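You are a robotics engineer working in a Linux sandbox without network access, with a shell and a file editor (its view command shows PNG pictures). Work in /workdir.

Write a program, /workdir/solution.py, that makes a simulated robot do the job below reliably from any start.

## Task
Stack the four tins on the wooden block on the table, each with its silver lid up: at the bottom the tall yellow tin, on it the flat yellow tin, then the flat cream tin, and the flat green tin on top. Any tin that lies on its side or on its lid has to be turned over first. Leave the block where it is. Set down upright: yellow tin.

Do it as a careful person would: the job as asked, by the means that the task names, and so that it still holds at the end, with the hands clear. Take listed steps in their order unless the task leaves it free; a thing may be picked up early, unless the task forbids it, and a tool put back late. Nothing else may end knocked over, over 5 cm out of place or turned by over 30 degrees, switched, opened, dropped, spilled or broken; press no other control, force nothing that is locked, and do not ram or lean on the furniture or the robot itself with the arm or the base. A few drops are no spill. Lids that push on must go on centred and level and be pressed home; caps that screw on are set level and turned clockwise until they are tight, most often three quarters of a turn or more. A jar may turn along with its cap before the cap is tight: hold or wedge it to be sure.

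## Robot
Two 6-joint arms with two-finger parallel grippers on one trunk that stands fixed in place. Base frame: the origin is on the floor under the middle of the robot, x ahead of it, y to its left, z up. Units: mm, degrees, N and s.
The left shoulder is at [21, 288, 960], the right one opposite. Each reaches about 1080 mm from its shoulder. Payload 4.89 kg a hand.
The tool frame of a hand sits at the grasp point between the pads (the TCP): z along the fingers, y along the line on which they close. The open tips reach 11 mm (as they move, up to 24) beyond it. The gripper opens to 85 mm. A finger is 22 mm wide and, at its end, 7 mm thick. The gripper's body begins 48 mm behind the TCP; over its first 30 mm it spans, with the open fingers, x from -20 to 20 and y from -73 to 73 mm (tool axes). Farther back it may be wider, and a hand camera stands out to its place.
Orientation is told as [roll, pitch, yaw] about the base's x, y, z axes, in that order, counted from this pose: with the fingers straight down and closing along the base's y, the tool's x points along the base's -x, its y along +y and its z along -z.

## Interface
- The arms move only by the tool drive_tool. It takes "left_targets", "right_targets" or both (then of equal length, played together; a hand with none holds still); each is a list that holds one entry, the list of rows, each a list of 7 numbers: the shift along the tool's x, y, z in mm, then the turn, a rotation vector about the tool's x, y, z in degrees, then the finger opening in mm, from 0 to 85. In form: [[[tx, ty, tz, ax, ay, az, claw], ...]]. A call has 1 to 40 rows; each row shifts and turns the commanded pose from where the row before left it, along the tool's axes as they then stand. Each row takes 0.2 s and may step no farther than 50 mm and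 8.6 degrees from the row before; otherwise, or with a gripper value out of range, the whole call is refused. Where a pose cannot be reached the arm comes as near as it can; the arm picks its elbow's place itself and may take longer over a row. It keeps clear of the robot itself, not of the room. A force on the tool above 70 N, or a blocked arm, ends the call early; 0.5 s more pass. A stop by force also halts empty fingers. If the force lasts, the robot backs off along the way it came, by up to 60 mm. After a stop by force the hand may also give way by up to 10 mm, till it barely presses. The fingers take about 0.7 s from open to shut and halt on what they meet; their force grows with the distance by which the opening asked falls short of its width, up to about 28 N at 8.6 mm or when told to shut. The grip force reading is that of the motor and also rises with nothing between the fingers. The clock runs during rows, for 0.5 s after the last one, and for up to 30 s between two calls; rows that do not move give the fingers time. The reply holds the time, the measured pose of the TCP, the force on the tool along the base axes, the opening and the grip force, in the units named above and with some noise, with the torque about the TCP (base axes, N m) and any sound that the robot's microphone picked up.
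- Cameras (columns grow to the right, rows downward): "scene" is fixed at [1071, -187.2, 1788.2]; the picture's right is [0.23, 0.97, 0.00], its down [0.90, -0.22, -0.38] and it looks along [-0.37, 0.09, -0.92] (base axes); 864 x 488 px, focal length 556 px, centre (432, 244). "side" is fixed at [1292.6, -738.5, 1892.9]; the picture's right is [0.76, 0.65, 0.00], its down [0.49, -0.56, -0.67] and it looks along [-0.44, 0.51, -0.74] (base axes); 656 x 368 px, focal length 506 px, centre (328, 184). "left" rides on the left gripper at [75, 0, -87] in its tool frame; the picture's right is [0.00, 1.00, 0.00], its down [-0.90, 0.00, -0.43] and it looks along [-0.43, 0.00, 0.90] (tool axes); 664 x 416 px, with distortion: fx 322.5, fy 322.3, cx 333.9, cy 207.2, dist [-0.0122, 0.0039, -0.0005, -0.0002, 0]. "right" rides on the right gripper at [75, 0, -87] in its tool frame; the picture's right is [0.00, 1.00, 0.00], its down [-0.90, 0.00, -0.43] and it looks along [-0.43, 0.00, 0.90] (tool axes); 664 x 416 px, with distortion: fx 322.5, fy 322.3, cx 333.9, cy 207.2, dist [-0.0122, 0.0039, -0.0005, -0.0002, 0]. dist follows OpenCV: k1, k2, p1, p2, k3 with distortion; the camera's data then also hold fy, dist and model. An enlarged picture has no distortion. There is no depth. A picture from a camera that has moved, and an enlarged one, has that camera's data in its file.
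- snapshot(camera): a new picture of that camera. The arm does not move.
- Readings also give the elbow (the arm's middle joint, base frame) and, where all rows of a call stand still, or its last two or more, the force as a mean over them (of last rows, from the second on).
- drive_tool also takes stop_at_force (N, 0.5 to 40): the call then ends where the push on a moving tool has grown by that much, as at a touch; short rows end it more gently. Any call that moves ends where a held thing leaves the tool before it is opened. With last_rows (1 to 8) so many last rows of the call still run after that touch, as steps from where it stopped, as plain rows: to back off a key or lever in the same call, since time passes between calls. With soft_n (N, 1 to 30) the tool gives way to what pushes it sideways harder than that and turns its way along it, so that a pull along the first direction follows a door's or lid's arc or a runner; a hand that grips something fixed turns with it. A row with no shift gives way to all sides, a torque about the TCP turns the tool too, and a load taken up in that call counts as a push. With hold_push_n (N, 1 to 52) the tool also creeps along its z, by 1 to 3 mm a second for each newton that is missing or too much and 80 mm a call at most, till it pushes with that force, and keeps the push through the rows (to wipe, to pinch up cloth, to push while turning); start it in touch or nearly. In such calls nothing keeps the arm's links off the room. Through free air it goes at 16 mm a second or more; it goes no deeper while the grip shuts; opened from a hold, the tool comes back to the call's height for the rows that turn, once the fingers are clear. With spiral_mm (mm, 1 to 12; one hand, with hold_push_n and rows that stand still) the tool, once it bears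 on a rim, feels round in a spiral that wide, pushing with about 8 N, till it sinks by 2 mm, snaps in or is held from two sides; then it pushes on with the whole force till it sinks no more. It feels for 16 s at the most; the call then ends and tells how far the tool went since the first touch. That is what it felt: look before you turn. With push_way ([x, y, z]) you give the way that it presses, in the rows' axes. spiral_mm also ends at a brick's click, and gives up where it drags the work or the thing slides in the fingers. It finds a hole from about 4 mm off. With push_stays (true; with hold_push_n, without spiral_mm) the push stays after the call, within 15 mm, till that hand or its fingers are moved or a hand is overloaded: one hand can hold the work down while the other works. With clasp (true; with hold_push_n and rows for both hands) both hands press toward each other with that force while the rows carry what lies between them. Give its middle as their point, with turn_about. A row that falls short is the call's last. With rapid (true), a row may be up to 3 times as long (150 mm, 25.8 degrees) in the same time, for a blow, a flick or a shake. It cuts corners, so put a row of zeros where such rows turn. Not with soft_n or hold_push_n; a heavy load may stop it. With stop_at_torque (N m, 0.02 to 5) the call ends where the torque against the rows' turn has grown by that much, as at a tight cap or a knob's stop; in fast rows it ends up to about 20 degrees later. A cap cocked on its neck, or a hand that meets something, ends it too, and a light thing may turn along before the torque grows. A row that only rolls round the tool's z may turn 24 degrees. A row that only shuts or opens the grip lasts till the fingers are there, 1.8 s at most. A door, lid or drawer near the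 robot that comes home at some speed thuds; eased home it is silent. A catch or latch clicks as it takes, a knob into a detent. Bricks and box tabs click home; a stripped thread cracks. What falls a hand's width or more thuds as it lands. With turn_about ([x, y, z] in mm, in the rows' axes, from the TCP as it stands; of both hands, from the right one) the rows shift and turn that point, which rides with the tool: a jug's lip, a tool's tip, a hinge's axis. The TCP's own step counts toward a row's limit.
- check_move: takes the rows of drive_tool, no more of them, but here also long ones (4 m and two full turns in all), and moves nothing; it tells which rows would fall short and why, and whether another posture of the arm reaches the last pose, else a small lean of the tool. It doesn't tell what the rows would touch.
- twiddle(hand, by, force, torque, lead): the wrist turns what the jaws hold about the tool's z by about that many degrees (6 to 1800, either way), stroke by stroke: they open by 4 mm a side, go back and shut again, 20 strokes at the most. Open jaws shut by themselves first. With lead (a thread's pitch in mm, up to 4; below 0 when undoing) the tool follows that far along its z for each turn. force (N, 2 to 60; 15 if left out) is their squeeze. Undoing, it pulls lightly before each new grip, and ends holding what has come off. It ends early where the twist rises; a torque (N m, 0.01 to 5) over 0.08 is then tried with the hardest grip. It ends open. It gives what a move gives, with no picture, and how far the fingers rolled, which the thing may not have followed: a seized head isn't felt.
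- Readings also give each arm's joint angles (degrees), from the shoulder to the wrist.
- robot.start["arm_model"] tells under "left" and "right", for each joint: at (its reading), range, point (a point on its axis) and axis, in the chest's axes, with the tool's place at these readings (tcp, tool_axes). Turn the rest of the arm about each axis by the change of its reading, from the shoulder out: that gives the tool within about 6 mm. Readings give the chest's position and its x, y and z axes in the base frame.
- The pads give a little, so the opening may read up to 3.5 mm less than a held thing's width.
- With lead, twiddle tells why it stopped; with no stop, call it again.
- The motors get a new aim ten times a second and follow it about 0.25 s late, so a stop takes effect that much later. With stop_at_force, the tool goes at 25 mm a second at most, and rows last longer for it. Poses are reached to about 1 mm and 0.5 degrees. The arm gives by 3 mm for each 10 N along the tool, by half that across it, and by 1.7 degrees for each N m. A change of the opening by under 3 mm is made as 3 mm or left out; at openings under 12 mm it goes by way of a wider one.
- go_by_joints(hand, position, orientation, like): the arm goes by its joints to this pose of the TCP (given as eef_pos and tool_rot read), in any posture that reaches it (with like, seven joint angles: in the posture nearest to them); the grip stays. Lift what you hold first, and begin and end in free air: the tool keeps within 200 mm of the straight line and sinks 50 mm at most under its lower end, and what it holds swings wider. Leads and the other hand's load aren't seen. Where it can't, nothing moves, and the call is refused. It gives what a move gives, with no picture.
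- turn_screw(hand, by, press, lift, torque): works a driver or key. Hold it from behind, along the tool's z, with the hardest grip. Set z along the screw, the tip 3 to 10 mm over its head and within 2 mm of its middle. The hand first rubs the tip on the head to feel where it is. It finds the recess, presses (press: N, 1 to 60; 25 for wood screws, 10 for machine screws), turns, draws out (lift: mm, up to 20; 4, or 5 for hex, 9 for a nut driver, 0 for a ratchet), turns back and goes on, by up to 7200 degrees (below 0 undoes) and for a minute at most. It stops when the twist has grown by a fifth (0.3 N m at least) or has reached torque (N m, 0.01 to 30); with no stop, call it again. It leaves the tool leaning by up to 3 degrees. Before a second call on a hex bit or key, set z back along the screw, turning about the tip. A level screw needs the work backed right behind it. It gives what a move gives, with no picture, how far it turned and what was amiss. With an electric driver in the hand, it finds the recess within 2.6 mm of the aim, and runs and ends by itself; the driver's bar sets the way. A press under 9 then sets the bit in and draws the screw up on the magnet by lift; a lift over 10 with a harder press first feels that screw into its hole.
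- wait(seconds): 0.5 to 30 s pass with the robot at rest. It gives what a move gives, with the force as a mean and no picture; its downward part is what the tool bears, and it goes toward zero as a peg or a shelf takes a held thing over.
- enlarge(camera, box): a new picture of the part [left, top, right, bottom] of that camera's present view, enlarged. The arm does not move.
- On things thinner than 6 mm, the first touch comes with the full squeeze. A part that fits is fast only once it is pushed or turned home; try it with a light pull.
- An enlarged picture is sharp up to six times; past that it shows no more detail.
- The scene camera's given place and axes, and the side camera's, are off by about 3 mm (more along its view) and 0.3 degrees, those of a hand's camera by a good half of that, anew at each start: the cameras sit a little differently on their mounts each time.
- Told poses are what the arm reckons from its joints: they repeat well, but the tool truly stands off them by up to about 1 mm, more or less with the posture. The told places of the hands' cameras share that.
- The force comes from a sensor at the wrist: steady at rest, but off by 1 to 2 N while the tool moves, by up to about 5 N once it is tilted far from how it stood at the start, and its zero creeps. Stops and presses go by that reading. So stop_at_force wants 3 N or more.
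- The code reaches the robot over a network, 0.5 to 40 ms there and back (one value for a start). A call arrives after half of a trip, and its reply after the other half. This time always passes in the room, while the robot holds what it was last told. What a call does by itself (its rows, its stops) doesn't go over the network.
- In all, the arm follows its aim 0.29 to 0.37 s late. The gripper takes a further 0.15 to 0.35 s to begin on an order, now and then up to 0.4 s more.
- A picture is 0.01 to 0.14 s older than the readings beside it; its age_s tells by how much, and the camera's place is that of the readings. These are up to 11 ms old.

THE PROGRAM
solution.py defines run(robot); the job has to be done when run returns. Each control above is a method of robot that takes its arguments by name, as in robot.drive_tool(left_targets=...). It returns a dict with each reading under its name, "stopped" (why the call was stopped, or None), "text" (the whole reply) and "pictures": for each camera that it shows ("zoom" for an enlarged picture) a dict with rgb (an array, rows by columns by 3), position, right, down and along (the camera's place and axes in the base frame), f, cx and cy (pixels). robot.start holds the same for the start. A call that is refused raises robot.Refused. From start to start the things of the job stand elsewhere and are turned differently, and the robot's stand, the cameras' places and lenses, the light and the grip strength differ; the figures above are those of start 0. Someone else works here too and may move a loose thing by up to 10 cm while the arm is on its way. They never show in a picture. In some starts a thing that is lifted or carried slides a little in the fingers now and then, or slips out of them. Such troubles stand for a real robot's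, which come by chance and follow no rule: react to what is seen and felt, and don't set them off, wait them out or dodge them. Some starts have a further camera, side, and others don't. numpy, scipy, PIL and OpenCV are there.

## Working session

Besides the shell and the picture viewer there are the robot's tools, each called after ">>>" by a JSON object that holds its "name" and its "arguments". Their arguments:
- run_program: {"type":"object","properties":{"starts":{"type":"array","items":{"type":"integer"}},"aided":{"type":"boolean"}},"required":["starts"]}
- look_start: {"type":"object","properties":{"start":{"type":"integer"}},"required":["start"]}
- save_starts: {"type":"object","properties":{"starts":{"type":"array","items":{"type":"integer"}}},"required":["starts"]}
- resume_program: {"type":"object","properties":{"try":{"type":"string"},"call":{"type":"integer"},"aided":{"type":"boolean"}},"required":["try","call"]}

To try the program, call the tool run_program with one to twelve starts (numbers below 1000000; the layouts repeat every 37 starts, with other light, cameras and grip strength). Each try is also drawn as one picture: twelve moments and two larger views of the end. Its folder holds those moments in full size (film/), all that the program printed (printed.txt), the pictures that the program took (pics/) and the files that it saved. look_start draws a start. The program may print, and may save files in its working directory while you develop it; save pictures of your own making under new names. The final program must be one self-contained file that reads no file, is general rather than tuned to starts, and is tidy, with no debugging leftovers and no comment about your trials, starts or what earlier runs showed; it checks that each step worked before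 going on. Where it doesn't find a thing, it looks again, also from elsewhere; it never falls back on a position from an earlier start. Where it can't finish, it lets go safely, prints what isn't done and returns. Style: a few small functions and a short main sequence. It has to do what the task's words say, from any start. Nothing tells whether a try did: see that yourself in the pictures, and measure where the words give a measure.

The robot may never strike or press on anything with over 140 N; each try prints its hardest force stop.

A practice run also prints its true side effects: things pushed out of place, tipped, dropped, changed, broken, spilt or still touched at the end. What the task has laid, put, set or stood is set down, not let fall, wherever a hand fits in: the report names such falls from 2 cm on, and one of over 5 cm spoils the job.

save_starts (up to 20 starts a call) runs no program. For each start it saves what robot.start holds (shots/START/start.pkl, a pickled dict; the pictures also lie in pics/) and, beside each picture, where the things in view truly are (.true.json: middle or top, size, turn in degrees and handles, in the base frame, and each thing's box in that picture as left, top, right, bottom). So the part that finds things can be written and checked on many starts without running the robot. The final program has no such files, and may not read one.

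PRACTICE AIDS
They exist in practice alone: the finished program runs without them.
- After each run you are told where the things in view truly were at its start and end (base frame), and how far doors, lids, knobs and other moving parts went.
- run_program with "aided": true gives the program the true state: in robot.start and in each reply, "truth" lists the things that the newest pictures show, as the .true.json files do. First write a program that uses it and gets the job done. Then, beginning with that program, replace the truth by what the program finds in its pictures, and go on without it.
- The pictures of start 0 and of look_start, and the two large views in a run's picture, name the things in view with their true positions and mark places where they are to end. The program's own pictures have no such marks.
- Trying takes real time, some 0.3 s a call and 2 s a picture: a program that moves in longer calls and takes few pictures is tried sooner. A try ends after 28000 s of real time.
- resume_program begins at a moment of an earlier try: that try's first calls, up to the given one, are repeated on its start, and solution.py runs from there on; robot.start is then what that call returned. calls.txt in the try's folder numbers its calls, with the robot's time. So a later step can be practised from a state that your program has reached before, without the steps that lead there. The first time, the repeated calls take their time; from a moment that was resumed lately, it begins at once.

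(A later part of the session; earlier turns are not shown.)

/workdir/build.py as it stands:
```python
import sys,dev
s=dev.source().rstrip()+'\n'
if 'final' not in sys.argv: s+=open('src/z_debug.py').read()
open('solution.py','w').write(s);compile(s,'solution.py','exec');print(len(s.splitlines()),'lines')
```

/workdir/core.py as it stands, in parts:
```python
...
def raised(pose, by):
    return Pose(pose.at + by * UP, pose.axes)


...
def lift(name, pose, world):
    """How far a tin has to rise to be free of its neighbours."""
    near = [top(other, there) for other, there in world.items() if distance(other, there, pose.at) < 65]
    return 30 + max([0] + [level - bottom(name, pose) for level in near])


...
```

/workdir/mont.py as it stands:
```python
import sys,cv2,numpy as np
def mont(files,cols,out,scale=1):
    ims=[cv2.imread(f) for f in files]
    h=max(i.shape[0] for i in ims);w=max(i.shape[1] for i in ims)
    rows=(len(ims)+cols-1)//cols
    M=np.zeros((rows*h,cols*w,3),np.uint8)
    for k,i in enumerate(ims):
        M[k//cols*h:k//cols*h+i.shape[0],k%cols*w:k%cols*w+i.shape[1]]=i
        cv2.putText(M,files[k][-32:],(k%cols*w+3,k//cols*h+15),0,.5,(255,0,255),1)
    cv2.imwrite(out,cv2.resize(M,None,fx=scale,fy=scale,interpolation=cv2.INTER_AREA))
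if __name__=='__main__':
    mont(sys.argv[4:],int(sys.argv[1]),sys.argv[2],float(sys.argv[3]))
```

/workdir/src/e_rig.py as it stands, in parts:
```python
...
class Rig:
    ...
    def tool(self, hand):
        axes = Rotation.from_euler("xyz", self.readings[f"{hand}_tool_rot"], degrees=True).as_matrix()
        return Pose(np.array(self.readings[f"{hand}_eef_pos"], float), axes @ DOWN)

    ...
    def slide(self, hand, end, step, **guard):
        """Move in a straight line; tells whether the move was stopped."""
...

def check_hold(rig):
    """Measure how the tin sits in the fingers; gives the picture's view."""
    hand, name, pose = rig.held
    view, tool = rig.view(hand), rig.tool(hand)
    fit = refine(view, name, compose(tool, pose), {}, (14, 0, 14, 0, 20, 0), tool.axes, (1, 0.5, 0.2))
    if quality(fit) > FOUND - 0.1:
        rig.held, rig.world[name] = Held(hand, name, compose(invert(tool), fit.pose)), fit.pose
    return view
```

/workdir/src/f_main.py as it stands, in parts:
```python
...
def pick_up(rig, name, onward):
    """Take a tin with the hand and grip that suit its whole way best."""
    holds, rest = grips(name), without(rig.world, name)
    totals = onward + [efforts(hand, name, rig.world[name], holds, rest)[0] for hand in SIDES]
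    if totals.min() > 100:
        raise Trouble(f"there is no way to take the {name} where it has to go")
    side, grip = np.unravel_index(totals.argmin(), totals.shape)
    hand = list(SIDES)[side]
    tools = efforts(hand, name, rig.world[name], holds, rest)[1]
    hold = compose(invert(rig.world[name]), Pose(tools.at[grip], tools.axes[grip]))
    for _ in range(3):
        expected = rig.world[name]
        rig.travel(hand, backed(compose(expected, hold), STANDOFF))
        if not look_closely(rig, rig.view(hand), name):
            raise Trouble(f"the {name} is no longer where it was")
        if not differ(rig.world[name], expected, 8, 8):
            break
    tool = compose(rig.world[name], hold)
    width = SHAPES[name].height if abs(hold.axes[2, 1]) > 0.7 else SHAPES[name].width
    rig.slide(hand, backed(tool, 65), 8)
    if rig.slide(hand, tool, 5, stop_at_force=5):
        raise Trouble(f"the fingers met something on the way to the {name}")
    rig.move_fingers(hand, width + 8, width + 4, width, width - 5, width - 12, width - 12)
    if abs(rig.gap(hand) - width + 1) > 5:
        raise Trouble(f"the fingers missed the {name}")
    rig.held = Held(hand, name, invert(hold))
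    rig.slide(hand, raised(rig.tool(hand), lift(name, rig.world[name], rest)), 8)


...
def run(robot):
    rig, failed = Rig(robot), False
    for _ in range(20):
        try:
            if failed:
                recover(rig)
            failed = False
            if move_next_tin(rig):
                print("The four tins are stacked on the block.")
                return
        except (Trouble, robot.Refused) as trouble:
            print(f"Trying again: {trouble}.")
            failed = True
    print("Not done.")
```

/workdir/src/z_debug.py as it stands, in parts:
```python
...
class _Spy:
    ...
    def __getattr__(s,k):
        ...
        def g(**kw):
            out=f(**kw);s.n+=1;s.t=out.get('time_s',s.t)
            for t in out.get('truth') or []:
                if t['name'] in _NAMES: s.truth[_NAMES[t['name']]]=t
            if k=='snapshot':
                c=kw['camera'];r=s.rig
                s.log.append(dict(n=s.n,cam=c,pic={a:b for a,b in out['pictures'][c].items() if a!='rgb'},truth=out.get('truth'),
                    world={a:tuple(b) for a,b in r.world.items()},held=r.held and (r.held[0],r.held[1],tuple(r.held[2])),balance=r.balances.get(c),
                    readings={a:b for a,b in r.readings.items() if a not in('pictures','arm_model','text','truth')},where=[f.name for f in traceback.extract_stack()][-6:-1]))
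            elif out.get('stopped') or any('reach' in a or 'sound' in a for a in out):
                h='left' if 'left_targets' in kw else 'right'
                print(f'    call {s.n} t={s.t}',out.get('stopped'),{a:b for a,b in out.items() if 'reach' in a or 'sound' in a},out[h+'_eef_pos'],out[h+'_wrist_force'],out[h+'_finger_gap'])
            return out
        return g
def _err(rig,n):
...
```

View /workdir/v/a.png

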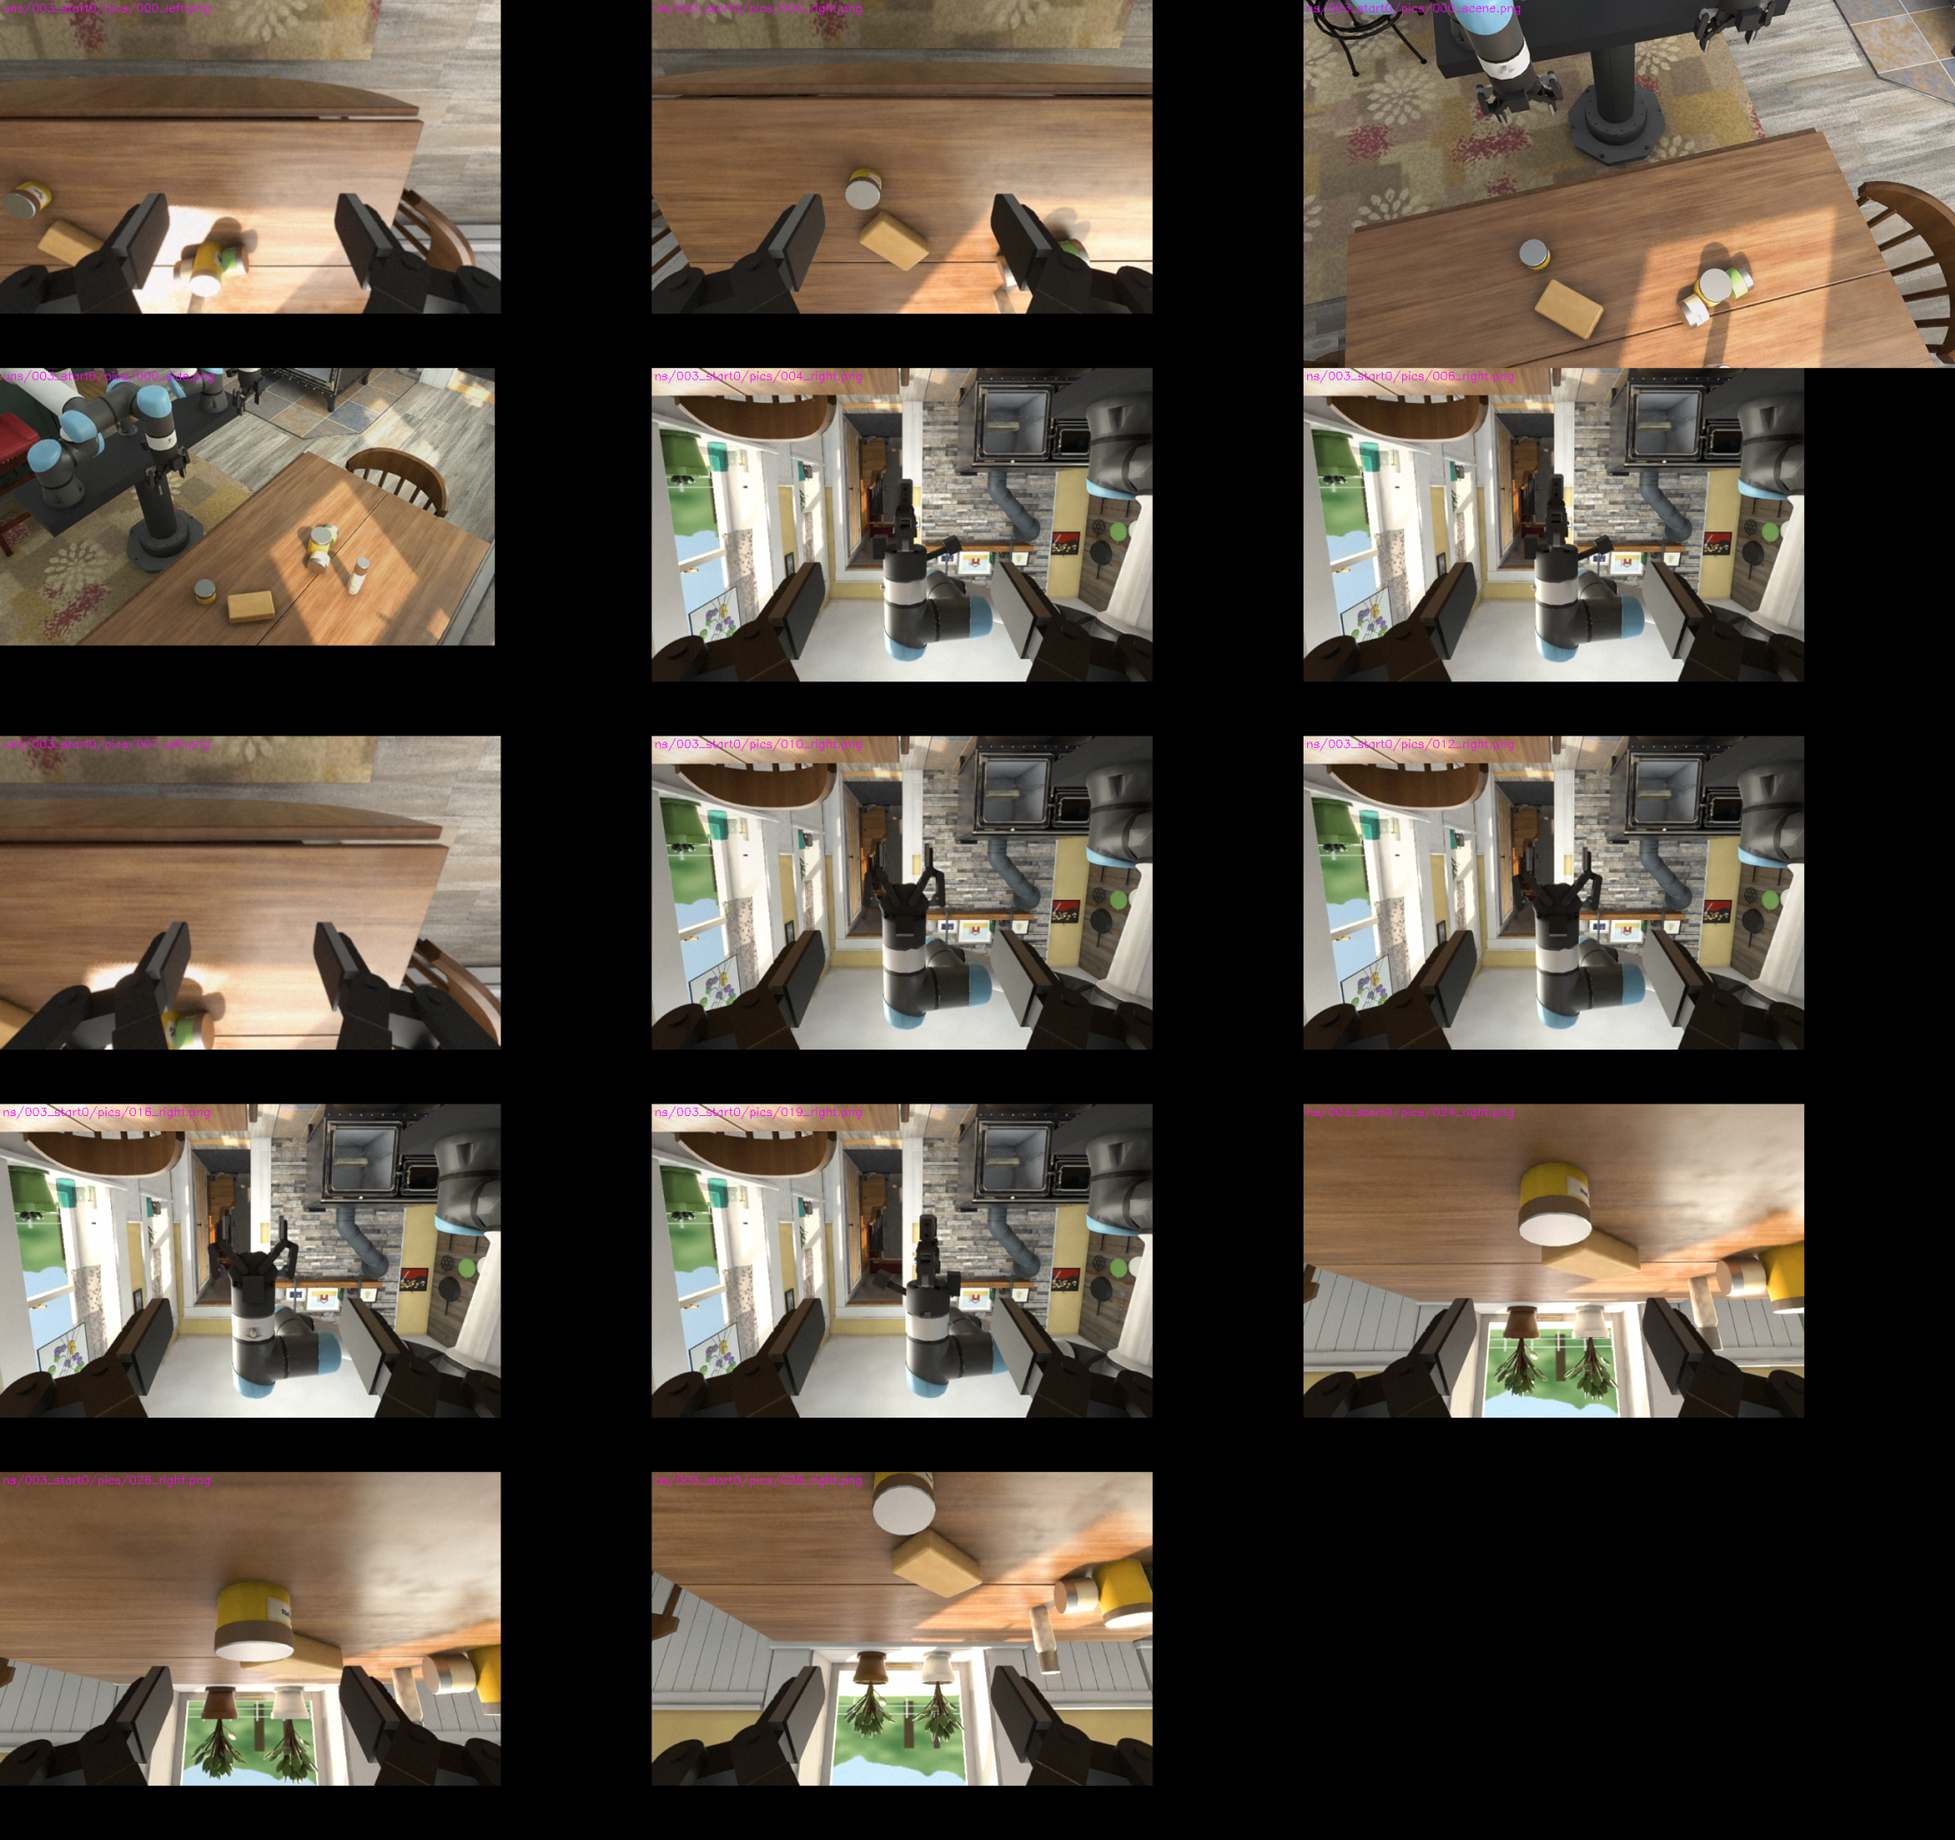

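```bash
cd /workdir/runs/007_start1/pics && python3 /workdir/mont.py 3 /workdir/v/b.png 0.7 019_left.png 068_right.png 095_left.png 109_left.png 143_left.png 149_left.png
```

```text
(no output)
```

View /workdir/v/b.png

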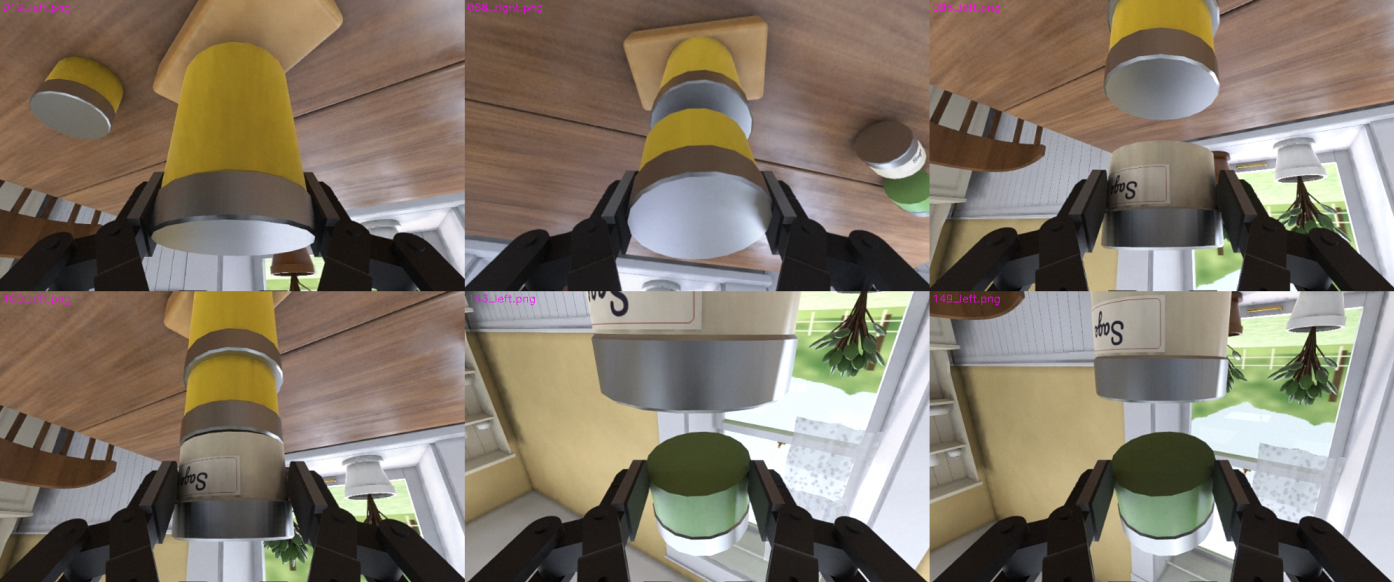

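```bash
cd /workdir && python3 - <<'E'
s=open('src/f_main.py').read()
s=s.replace('''    rig.slide(hand, raised(rig.tool(hand), lift(name, rig.world[name], rest)), 8)
''','''    check_hold(rig)
    rig.slide(hand, raised(rig.tool(hand), lift(name, rig.world[name], rest)), 8)
    check_hold(rig)
''')
s=s.replace("range(20)","range(9)")
open('src/f_main.py','w').write(s)
s=open('src/e_rig.py').read()
s=s.replace("(14, 0, 14, 0, 20, 0), tool.axes, (1, 0.5, 0.2))","(20, 0, 20, 0, 20, 0), tool.axes, (1, 0.7, 0.3, 0.1))")
open('src/e_rig.py','w').write(s)
s=open('src/z_debug.py').read()
s=s.replace('''            return out
        return g''','''            if k=='drive_tool':
                h='left' if 'left_targets' in kw else 'right';rows=kw[h+'_targets'][0]
                if rows[-1][6]<84: print(f'      c{s.n} t={s.t} rows {len(rows)} claw {rows[-1][6]:.0f} gap',out[h+'_finger_gap'],'grip',out[h+'_finger_force'],out[h+'_eef_pos'],out[h+'_wrist_force'])
            return out
        return g''')
s=s.replace('''                s.log.append(dict(n=s.n,''','''                s.log.append(dict(n=s.n,jpg=cv2.imencode('.png',out['pictures'][c]['rgb'],[cv2.IMWRITE_PNG_COMPRESSION,1])[1],''')
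open('src/z_debug.py','w').write(s)
E
python3 build.py
```

```text
903 lines
```

>>> {"name": "run_program", "arguments": {"starts": [2,3,4,5], "aided": true}}

```text
start 2: the program ran to its end; ended at 377 s after 209 calls; force stops 0; side effects: none; picture: runs/008_start2/film.png
truly, at the start (base frame, mm): flints tin middle [883.0, 203.0, 810.0], turned -151.0 degrees; spoon rest block middle [939.0, -19.0, 780.0], turned 3.0 degrees; thyme tin middle [942.0, -258.0, 785.0], turned 91.0 degrees; sage tin middle [888.0, 132.0, 793.0], turned -149.0 degrees; mint tin middle [865.0, 267.0, 793.0], turned -150.0 degrees
truly, at the end (base frame, mm): flints tin middle [937.0, -17.0, 850.0], turned -106.0 degrees; spoon rest block middle [939.0, -19.0, 780.0], turned 3.0 degrees; thyme tin middle [937.0, -16.0, 925.0], turned 111.0 degrees; sage tin middle [938.0, -16.0, 975.0], turned 164.0 degrees; mint tin middle [926.0, 138.0, 785.0], turned 124.0 degrees; salt shaker middle [1151.0, 130.0, 840.0], turned 0.0 degrees; drop-leaf table middle [1033.0, -20.0, 380.0], turned 0.0 degrees
truly, parts that move: table leaf turns from 0 (shut) to 88 (open) degrees: -0 at the start, -0 to -0 on the way, -0 at the end
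el:0.59/1609 gre:0.73/1925 sha:0.42/1669
      block err[ 0.1  1.9 -0. ] tilt 0/0 | tyel err[ 0.1 -0.2 -0. ] tilt 0/0 | fyel err[ 5.2 -0.4 -0. ] tilt 0/0 | fcre err[-0.8  0.2  0.8] tilt 1/1 | fgre err[-1.1 -0.8  0. ] tilt 90/88 | shaker err[-1.1 -2.2  0. ] tilt 0/0
[189-189 t=339.8 cpu 0] look_closely True yel:0.55/491 fyel err[-0.  -0.1 -0. ] tilt 0/0
[183-189 t=339.8 cpu 2] carry flat yellow tin -> [937.  -16.1 975. ] [0. 0. 1.] q [ 17.  54.  48. 144.  92.   2.]
      c190 t=342.1 rows 3 claw 54 gap 65.5 grip 31.5 [937.9, -15.9, 1004.1] [2.0, 0.1, -1.6]
      c191 t=344.1 rows 7 claw 54 gap 65.5 grip 31.8 [937.8, -16.1, 989.0] [1.4, 0.7, -1.3]
    call 192 t=346.8 stopped in row 11 (right hand): the force on the tool changed by as much as was asked; the commanded pose now lies on the row's line, as far along as the tool got {} [937.5, -16.6, 982.6] [1.4, -0.3, 0.3] 65.5
      c192 t=346.8 rows 17 claw 54 gap 65.5 grip 31.9 [937.5, -16.6, 982.6] [1.4, -0.3, 0.3]
[192-193 t=346.8 cpu 0] check_hold cre:0.17/443 in tool [5.3 0.  4.7] e=-42.5 gap 65.5 fcre err[-1.2 -0.8  0.6] tilt 0/0
[189-195 t=352.2 cpu 0] set_down 
[196-200 t=357.0 cpu 1] survey moved=[] blo:0.66/3827 yel:0.61/2708 yel:0.61/1591 gre:0.67/2593 sha:0.43/1648 cre:0.60/2426
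      block err[ 0.1  1.9 -0. ] tilt 0/0 | tyel err[ 0.1 -0.2 -0. ] tilt 0/0 | fyel err[-0.  -0.1 -0. ] tilt 0/0 | fcre err[-1.2 -0.8 -0. ] tilt 0/0 | fgre err[-1.1 -0.8  0. ] tilt 90/88 | shaker err[-1.1 -2.2  0. ] tilt 0/0
[202-202 t=363.1 cpu 0] look_closely True gre:0.62/516 fgre err[ 1. -1.  0.] tilt 90/88
      c205 t=371.1 rows 8 claw 54 gap 65.1 grip 30.2 [862.8, 271.0, 792.8] [1.2, 1.3, 0.3]
[205-206 t=371.1 cpu 0] check_hold gre:0.55/303 in tool [-3.5  0.   7.1] e=57.5 gap 65.1 fgre err[ 0.9 -0.8 -3.6] tilt 87/88
      c207 t=372.9 rows 5 claw 54 gap 65.1 grip 30.5 [862.9, 271.9, 822.3] [0.3, 0.2, -1.9]
[207-208 t=372.9 cpu 0] check_hold gre:0.50/253 in tool [-2.4  0.   5.8] e=55.7 gap 65.1 fgre err[ 0.3  0.5 -3.6] tilt 85/88
[200-208 t=372.9 cpu 1] pick_up flat green tin left e=56 gap 65.1 F [0.3, 0.2, -1.9] q [ -7.  49.  77. 137.  62. -66.]
    call 209 t=376.5 stopped in row 9 (left hand): the held thing left the tool; the commanded pose is now the measured one {} [898.0, 184.2, 933.6] [1.4, -0.5, -0.8] 54.8
      c209 t=376.5 rows 27 claw 54 gap 54.8 grip 0.1 [898.0, 184.2, 933.6] [1.4, -0.5, -0.8]
Trying again: the flat green tin has slipped out of the fingers.
Not done.
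real 827 cpu 55 robot 376.5 calls 209

start 3: the program ran to its end; ended at 226 s after 131 calls; force stops 0; side effects: none; picture: runs/008_start3/film.png
truly, at the start (base frame, mm): flints tin middle [798.0, 192.0, 810.0], turned -70.0 degrees; spoon rest block middle [942.0, -33.0, 780.0], turned -26.0 degrees; thyme tin middle [922.0, -269.0, 785.0], turned 167.0 degrees; sage tin middle [861.0, 209.0, 792.0], turned -69.0 degrees; mint tin middle [740.0, 160.0, 793.0], turned -71.0 degrees
truly, at the end (base frame, mm): flints tin middle [940.0, -32.0, 850.0], turned -81.0 degrees; spoon rest block middle [942.0, -33.0, 780.0], turned -26.0 degrees; thyme tin middle [939.0, -31.0, 925.0], turned -176.0 degrees; sage tin middle [905.0, 289.0, 785.0], turned -78.0 degrees; mint tin middle [777.0, 199.0, 793.0], turned -113.0 degrees; salt shaker middle [1130.0, 80.0, 840.0], turned 0.0 degrees
truly, parts that move: table leaf turns from 0 (shut) to 88 (open) degrees: -0 at the start, -0 to -0 on the way, -0 at the end
easured one {'left hand out of reach, approached as far as the arm can': 'row 5 (row 5: joint 3 at its end (1 is at the shoulder); short by 3.0 mm and 2.0 degrees)'} [936.2, -28.6, 980.1] [-1.8, -2.0, 1.3] 63.2
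      c109 t=202.0 rows 10 claw 54 gap 63.2 grip 36.8 [936.2, -28.6, 980.1] [-1.8, -2.0, 1.3]
Trying again: the left hand fell short.
      c110 t=208.0 rows 21 claw 54 gap 63.2 grip 36.8 [849.5, 260.6, 825.9] [-0.2, -0.9, 0.1]
[110-111 t=208.0 cpu 0] check_hold cre:0.28/350 in tool [-9.9  0.  17.9] e=-132.8 gap 63.2 fcre err[ 9.  -0.3 -4.6] tilt 77/60
[111-115 t=208.0 cpu 3] survey moved=['flat green tin'] blo:0.70/3026 gre:0.10/1196 sha:0.41/1840 yel:0.58/1987 yel:0.64/1888 gre*:0.59/1459
      block err[-1.2  0.8  0. ] tilt 0/0 | tyel err[0.4 1.  0. ] tilt 0/0 | fyel err[-1.   2.6  0. ] tilt 0/0 | fcre err[ 9.  -0.3 -4.6] tilt 77/60 | fgre err[-2.7  0.1 -0. ] tilt 90/88 | shaker err[ 3.3 -3.9  0. ] tilt 0/0
      c116 t=214.5 rows 7 claw 54 gap 63.2 grip 36.8 [920.6, 289.8, 829.1] [-1.0, -1.1, 0.7]
[116-117 t=214.5 cpu 0] check_hold cre:0.12/543 in tool [-9.9  0.  17.9] e=-132.8 gap 63.2 fcre err[10.1 -0.3 -2.2] tilt 90/47
[117-121 t=214.5 cpu 1] survey moved=[] blo:0.70/3018 sha:0.37/2364 yel:0.58/1992 yel:0.63/1888 gre:0.58/1218
      block err[-1.2  0.8  0. ] tilt 0/0 | tyel err[0.4 1.  0. ] tilt 0/0 | fyel err[-1.   2.6  0. ] tilt 0/0 | fcre err[10.1 -0.3 -2.2] tilt 90/47 | fgre err[-2.7  0.1 -0. ] tilt 90/88 | shaker err[ 3.3 -3.9  0. ] tilt 0/0
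[109-121 t=214.5 cpu 7] carry None -> [940. 290. 793.] [1. 0. 0.] q [ -0.  54.  81. 177.  90.  -1.]
      c122 t=216.8 rows 3 claw 54 gap 63.2 grip 37.2 [920.5, 289.6, 821.5] [-1.0, -0.7, 0.9]
      c123 t=218.9 rows 7 claw 54 gap 63.2 grip 36.6 [920.9, 290.5, 805.8] [-1.0, -0.6, 0.5]
    call 124 t=220.6 stopped in row 6 (left hand): the force on the tool changed by as much as was asked; the commanded pose now lies on the row's line, as far along as the tool got {} [921.0, 290.5, 804.6] [-0.6, -0.9, 2.7] 63.2
      c124 t=220.6 rows 17 claw 54 gap 63.2 grip 37.0 [921.0, 290.5, 804.6] [-0.6, -0.9, 2.7]
[124-125 t=220.6 cpu 0] check_hold cre:0.14/538 in tool [-9.9  0.  17.9] e=-132.8 gap 63.2 fcre err[10.4 -0.4 -1.9] tilt 90/47
[121-127 t=226.4 cpu 0] set_down 
Trying again: 85.3 is not a number from 0 to 85.
Trying again: 85.3 is not a number from 0 to 85.
Trying again: 85.3 is not a number from 0 to 85.
Trying again: 85.3 is not a number from 0 to 85.
Not done.
real 546 cpu 43 robot 226.4 calls 127

start 4: the program ran to its end; ended at 548 s after 377 calls; force stops 0; side effects: none; picture: runs/008_start4/film.png
truly, at the start (base frame, mm): flints tin middle [906.0, 79.0, 810.0], turned 3.0 degrees; spoon rest block middle [851.0, -127.0, 780.0], turned 49.0 degrees; thyme tin middle [720.0, -317.0, 785.0], turned -133.0 degrees; sage tin middle [893.0, 143.0, 793.0], turned 4.0 degrees; mint tin middle [899.0, 13.0, 793.0], turned 3.0 degrees
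truly, at the end (base frame, mm): flints tin middle [842.0, -127.0, 850.0], turned 50.0 degrees; spoon rest block middle [851.0, -127.0, 780.0], turned 49.0 degrees; thyme tin middle [843.0, -124.0, 925.0], turned 150.0 degrees; sage tin middle [844.0, -121.0, 975.0], turned -104.0 degrees; mint tin middle [761.0, 241.0, 793.0], turned 136.0 degrees
truly, parts that move: table leaf turns from 0 (shut) to 88 (open) degrees: -0 at the start, -0 to -0 on the way, -0 at the end
, 1054.6] [1.0, -0.4, -1.0]
[357-358 t=521.3 cpu 0] check_hold gre:0.52/377 in tool [-9.7 -0.  -1. ] e=-54.0 gap 65.2 fgre err[ 3.  -1.3  9.2] tilt 2/15
Trying again: the flat green tin does not come to rest where it should.
      c359 t=528.6 rows 27 claw 54 gap 65.2 grip 32.5 [754.8, 233.9, 828.2] [-0.6, -0.1, -2.5]
[359-360 t=528.6 cpu 0] check_hold gre:0.50/378 in tool [-8.8 -0.   1.1] e=-57.5 gap 65.2 fgre err[ 4.4  5.5 -4.8] tilt 87/107
[360-364 t=528.6 cpu 1] survey moved=[] blo:0.67/2583 yel:0.72/2151 yel:0.55/1201 sha:0.43/2284 cre:0.72/1920
      block err[-3.3 -1.5  0. ] tilt 0/0 | tyel err[2.  3.5 0. ] tilt 0/0 | fyel err[0.2 2.1 0. ] tilt 0/0 | fcre err[-4.9  0.1  0. ] tilt 0/0 | fgre err[ 4.4  5.5 -4.8] tilt 87/107 | shaker err[ 1.1  1.1 -0. ] tilt 0/0
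[358-364 t=528.6 cpu 2] carry None -> [760. 240. 793.] [0.7 0.7 0. ] q [-3. 53. 59. 83. 67. 36.]
      c365 t=530.9 rows 3 claw 54 gap 65.2 grip 32.4 [755.7, 235.8, 821.6] [-0.4, 0.3, -1.9]
      c366 t=532.9 rows 7 claw 54 gap 65.2 grip 32.2 [755.3, 235.2, 805.0] [-0.5, 0.2, -2.2]
    call 367 t=535.6 stopped in row 11 (left hand): the force on the tool changed by as much as was asked; the commanded pose now lies on the row's line, as far along as the tool got {} [755.1, 234.7, 798.1] [-0.5, 0.3, -0.6] 65.2
      c367 t=535.6 rows 17 claw 54 gap 65.2 grip 33.4 [755.1, 234.7, 798.1] [-0.5, 0.3, -0.6]
[367-368 t=535.6 cpu 0] check_hold gre:0.56/444 in tool [ 3.7  0.  -3.8] e=-70.5 gap 65.2 fgre err[-0.7 -1.1  7.3] tilt 77/103
      c369 t=537.5 rows 5 claw 54 gap 65.2 grip 32.3 [754.9, 234.9, 820.4] [-0.7, 0.4, -2.0]
[369-370 t=537.5 cpu 0] check_hold gre:0.55/444 in tool [ 3.7  0.  -3.2] e=-70.4 gap 65.2 fgre err[-1.1 -0.1  6.1] tilt 77/103
      c371 t=539.5 rows 6 claw 54 gap 65.2 grip 32.4 [762.2, 241.5, 810.8] [-0.6, 0.3, -2.1]
      c372 t=541.5 rows 7 claw 54 gap 65.2 grip 32.2 [761.8, 242.0, 795.2] [-0.7, 0.4, -1.7]
    call 373 t=542.9 stopped in row 5 (left hand): the force on the tool changed by as much as was asked; the commanded pose now lies on the row's line, as far along as the tool got {} [762.0, 241.9, 794.5] [-1.0, 0.0, -0.1] 65.2
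      c373 t=542.9 rows 17 claw 54 gap 65.2 grip 32.5 [762.0, 241.9, 794.5] [-1.0, 0.0, -0.1]
[373-374 t=542.9 cpu 0] check_hold gre:0.55/444 in tool [ 4.   0.  -3.5] e=-70.5 gap 65.2 fgre err[-1.8 -1.9  6.2] tilt 90/90
[364-376 t=548.2 cpu 0] set_down 
Trying again: 85.3 is not a number from 0 to 85.
Not done.
real 1227 cpu 82 robot 548.2 calls 376

start 5: the program ran to its end; ended at 239 s after 142 calls; force stops 0; side effects: none; picture: runs/008_start5/film.png
truly, at the start (base frame, mm): flints tin middle [799.0, 187.0, 810.0], turned -63.0 degrees; spoon rest block middle [937.0, -84.0, 780.0], turned 109.0 degrees; thyme tin middle [907.0, -224.0, 785.0], turned -38.0 degrees; sage tin middle [854.0, 220.0, 792.0], turned -65.0 degrees; mint tin middle [745.0, 153.0, 793.0], turned -63.0 degrees
truly, at the end (base frame, mm): flints tin middle [936.0, -87.0, 850.0], turned -80.0 degrees; spoon rest block middle [937.0, -84.0, 780.0], turned 109.0 degrees; thyme tin middle [936.0, -90.0, 925.0], turned -39.0 degrees; sage tin middle [933.0, -87.0, 975.0], turned -129.0 degrees; mint tin middle [932.0, -89.0, 1025.0], turned 126.0 degrees
truly, parts that move: table leaf turns from 0 (shut) to 88 (open) degrees: -0 at the start, -0 to -0 on the way, -0 at the end
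d; the commanded pose now lies on the row's line, as far along as the tool got {} [933.3, -87.4, 1030.5] [0.9, 0.2, 1.1] 65.3
      c122 t=208.5 rows 18 claw 54 gap 65.3 grip 27.5 [933.3, -87.4, 1030.5] [0.9, 0.2, 1.1]
[122-123 t=208.5 cpu 0] check_hold gre:0.64/348 in tool [-4.6  0.   2.6] e=50.5 gap 65.3 fgre err[-0.7 -0.4  0.4] tilt 5/1
      c124 t=210.3 rows 5 claw 54 gap 65.3 grip 26.1 [933.7, -87.4, 1052.2] [1.8, 0.3, -1.6]
[124-125 t=210.3 cpu 0] check_hold gre:0.63/348 in tool [-4.6  0.   2.4] e=50.1 gap 65.3 fgre err[-0.4 -0.5  0.2] tilt 5/1
      c126 t=211.8 rows 3 claw 54 gap 65.3 grip 26.7 [932.8, -86.7, 1052.6] [1.0, -0.3, -1.6]
      c127 t=213.9 rows 7 claw 54 gap 65.3 grip 26.8 [934.3, -86.6, 1036.8] [1.3, 0.7, -0.6]
    call 128 t=216.1 stopped in row 8 (right hand): the force on the tool changed by as much as was asked; the commanded pose now lies on the row's line, as far along as the tool got {} [933.8, -86.7, 1032.5] [1.5, 0.1, -1.1] 65.3
      c128 t=216.1 rows 17 claw 54 gap 65.3 grip 27.0 [933.8, -86.7, 1032.5] [1.5, 0.1, -1.1]
[128-129 t=216.1 cpu 0] check_hold gre:0.65/357 in tool [-4.   0.   4.5] e=44.6 gap 65.3 fgre err[ 0.5  1.  -0.5] tilt 6/5
      c130 t=218.0 rows 5 claw 54 gap 65.3 grip 27.7 [934.0, -86.4, 1054.8] [1.1, 0.3, -1.6]
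[130-131 t=218.0 cpu 0] check_hold gre:0.65/353 in tool [-4.1  0.   5.1] e=43.9 gap 65.3 fgre err[ 0.9  1.5 -0.6] tilt 6/5
      c132 t=219.7 rows 4 claw 54 gap 65.3 grip 27.0 [932.2, -87.3, 1053.5] [1.3, 0.4, -2.0]
      c133 t=221.8 rows 7 claw 54 gap 65.3 grip 27.5 [933.2, -87.5, 1038.7] [0.9, 0.0, -1.9]
    call 134 t=224.6 stopped in row 11 (right hand): the force on the tool changed by as much as was asked; the commanded pose now lies on the row's line, as far along as the tool got {} [932.8, -87.6, 1031.0] [1.1, -0.6, 0.9] 65.3
      c134 t=224.6 rows 18 claw 54 gap 65.3 grip 27.2 [932.8, -87.6, 1031.0] [1.1, -0.6, 0.9]
[134-135 t=224.6 cpu 0] check_hold gre:0.63/356 in tool [-4.5  0.   4.4] e=46.2 gap 65.3 fgre err[-0.3  0.3 -1.3] tilt 2/2
[113-137 t=230.4 cpu 1] set_down 
[138-142 t=238.3 cpu 1] survey moved=[] blo:0.65/3768 yel:0.61/2890 yel:0.59/1741 cre:0.59/1649 gre:0.68/2472 sha:0.42/2055
      block err[-0.  -1.9  0. ] tilt 0/0 | tyel err[ 2.6 -1.2  0. ] tilt 0/0 | fyel err[-3.   2.8  0. ] tilt 0/0 | fcre err[-0.1 -0.1  0. ] tilt 0/0 | fgre err[0.7 1.3 0. ] tilt 0/0 | shaker err[ 1.2  3.5 -0. ] tilt 0/0
The four tins are stacked on the block.
real 572 cpu 34 robot 238.3 calls 142
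```

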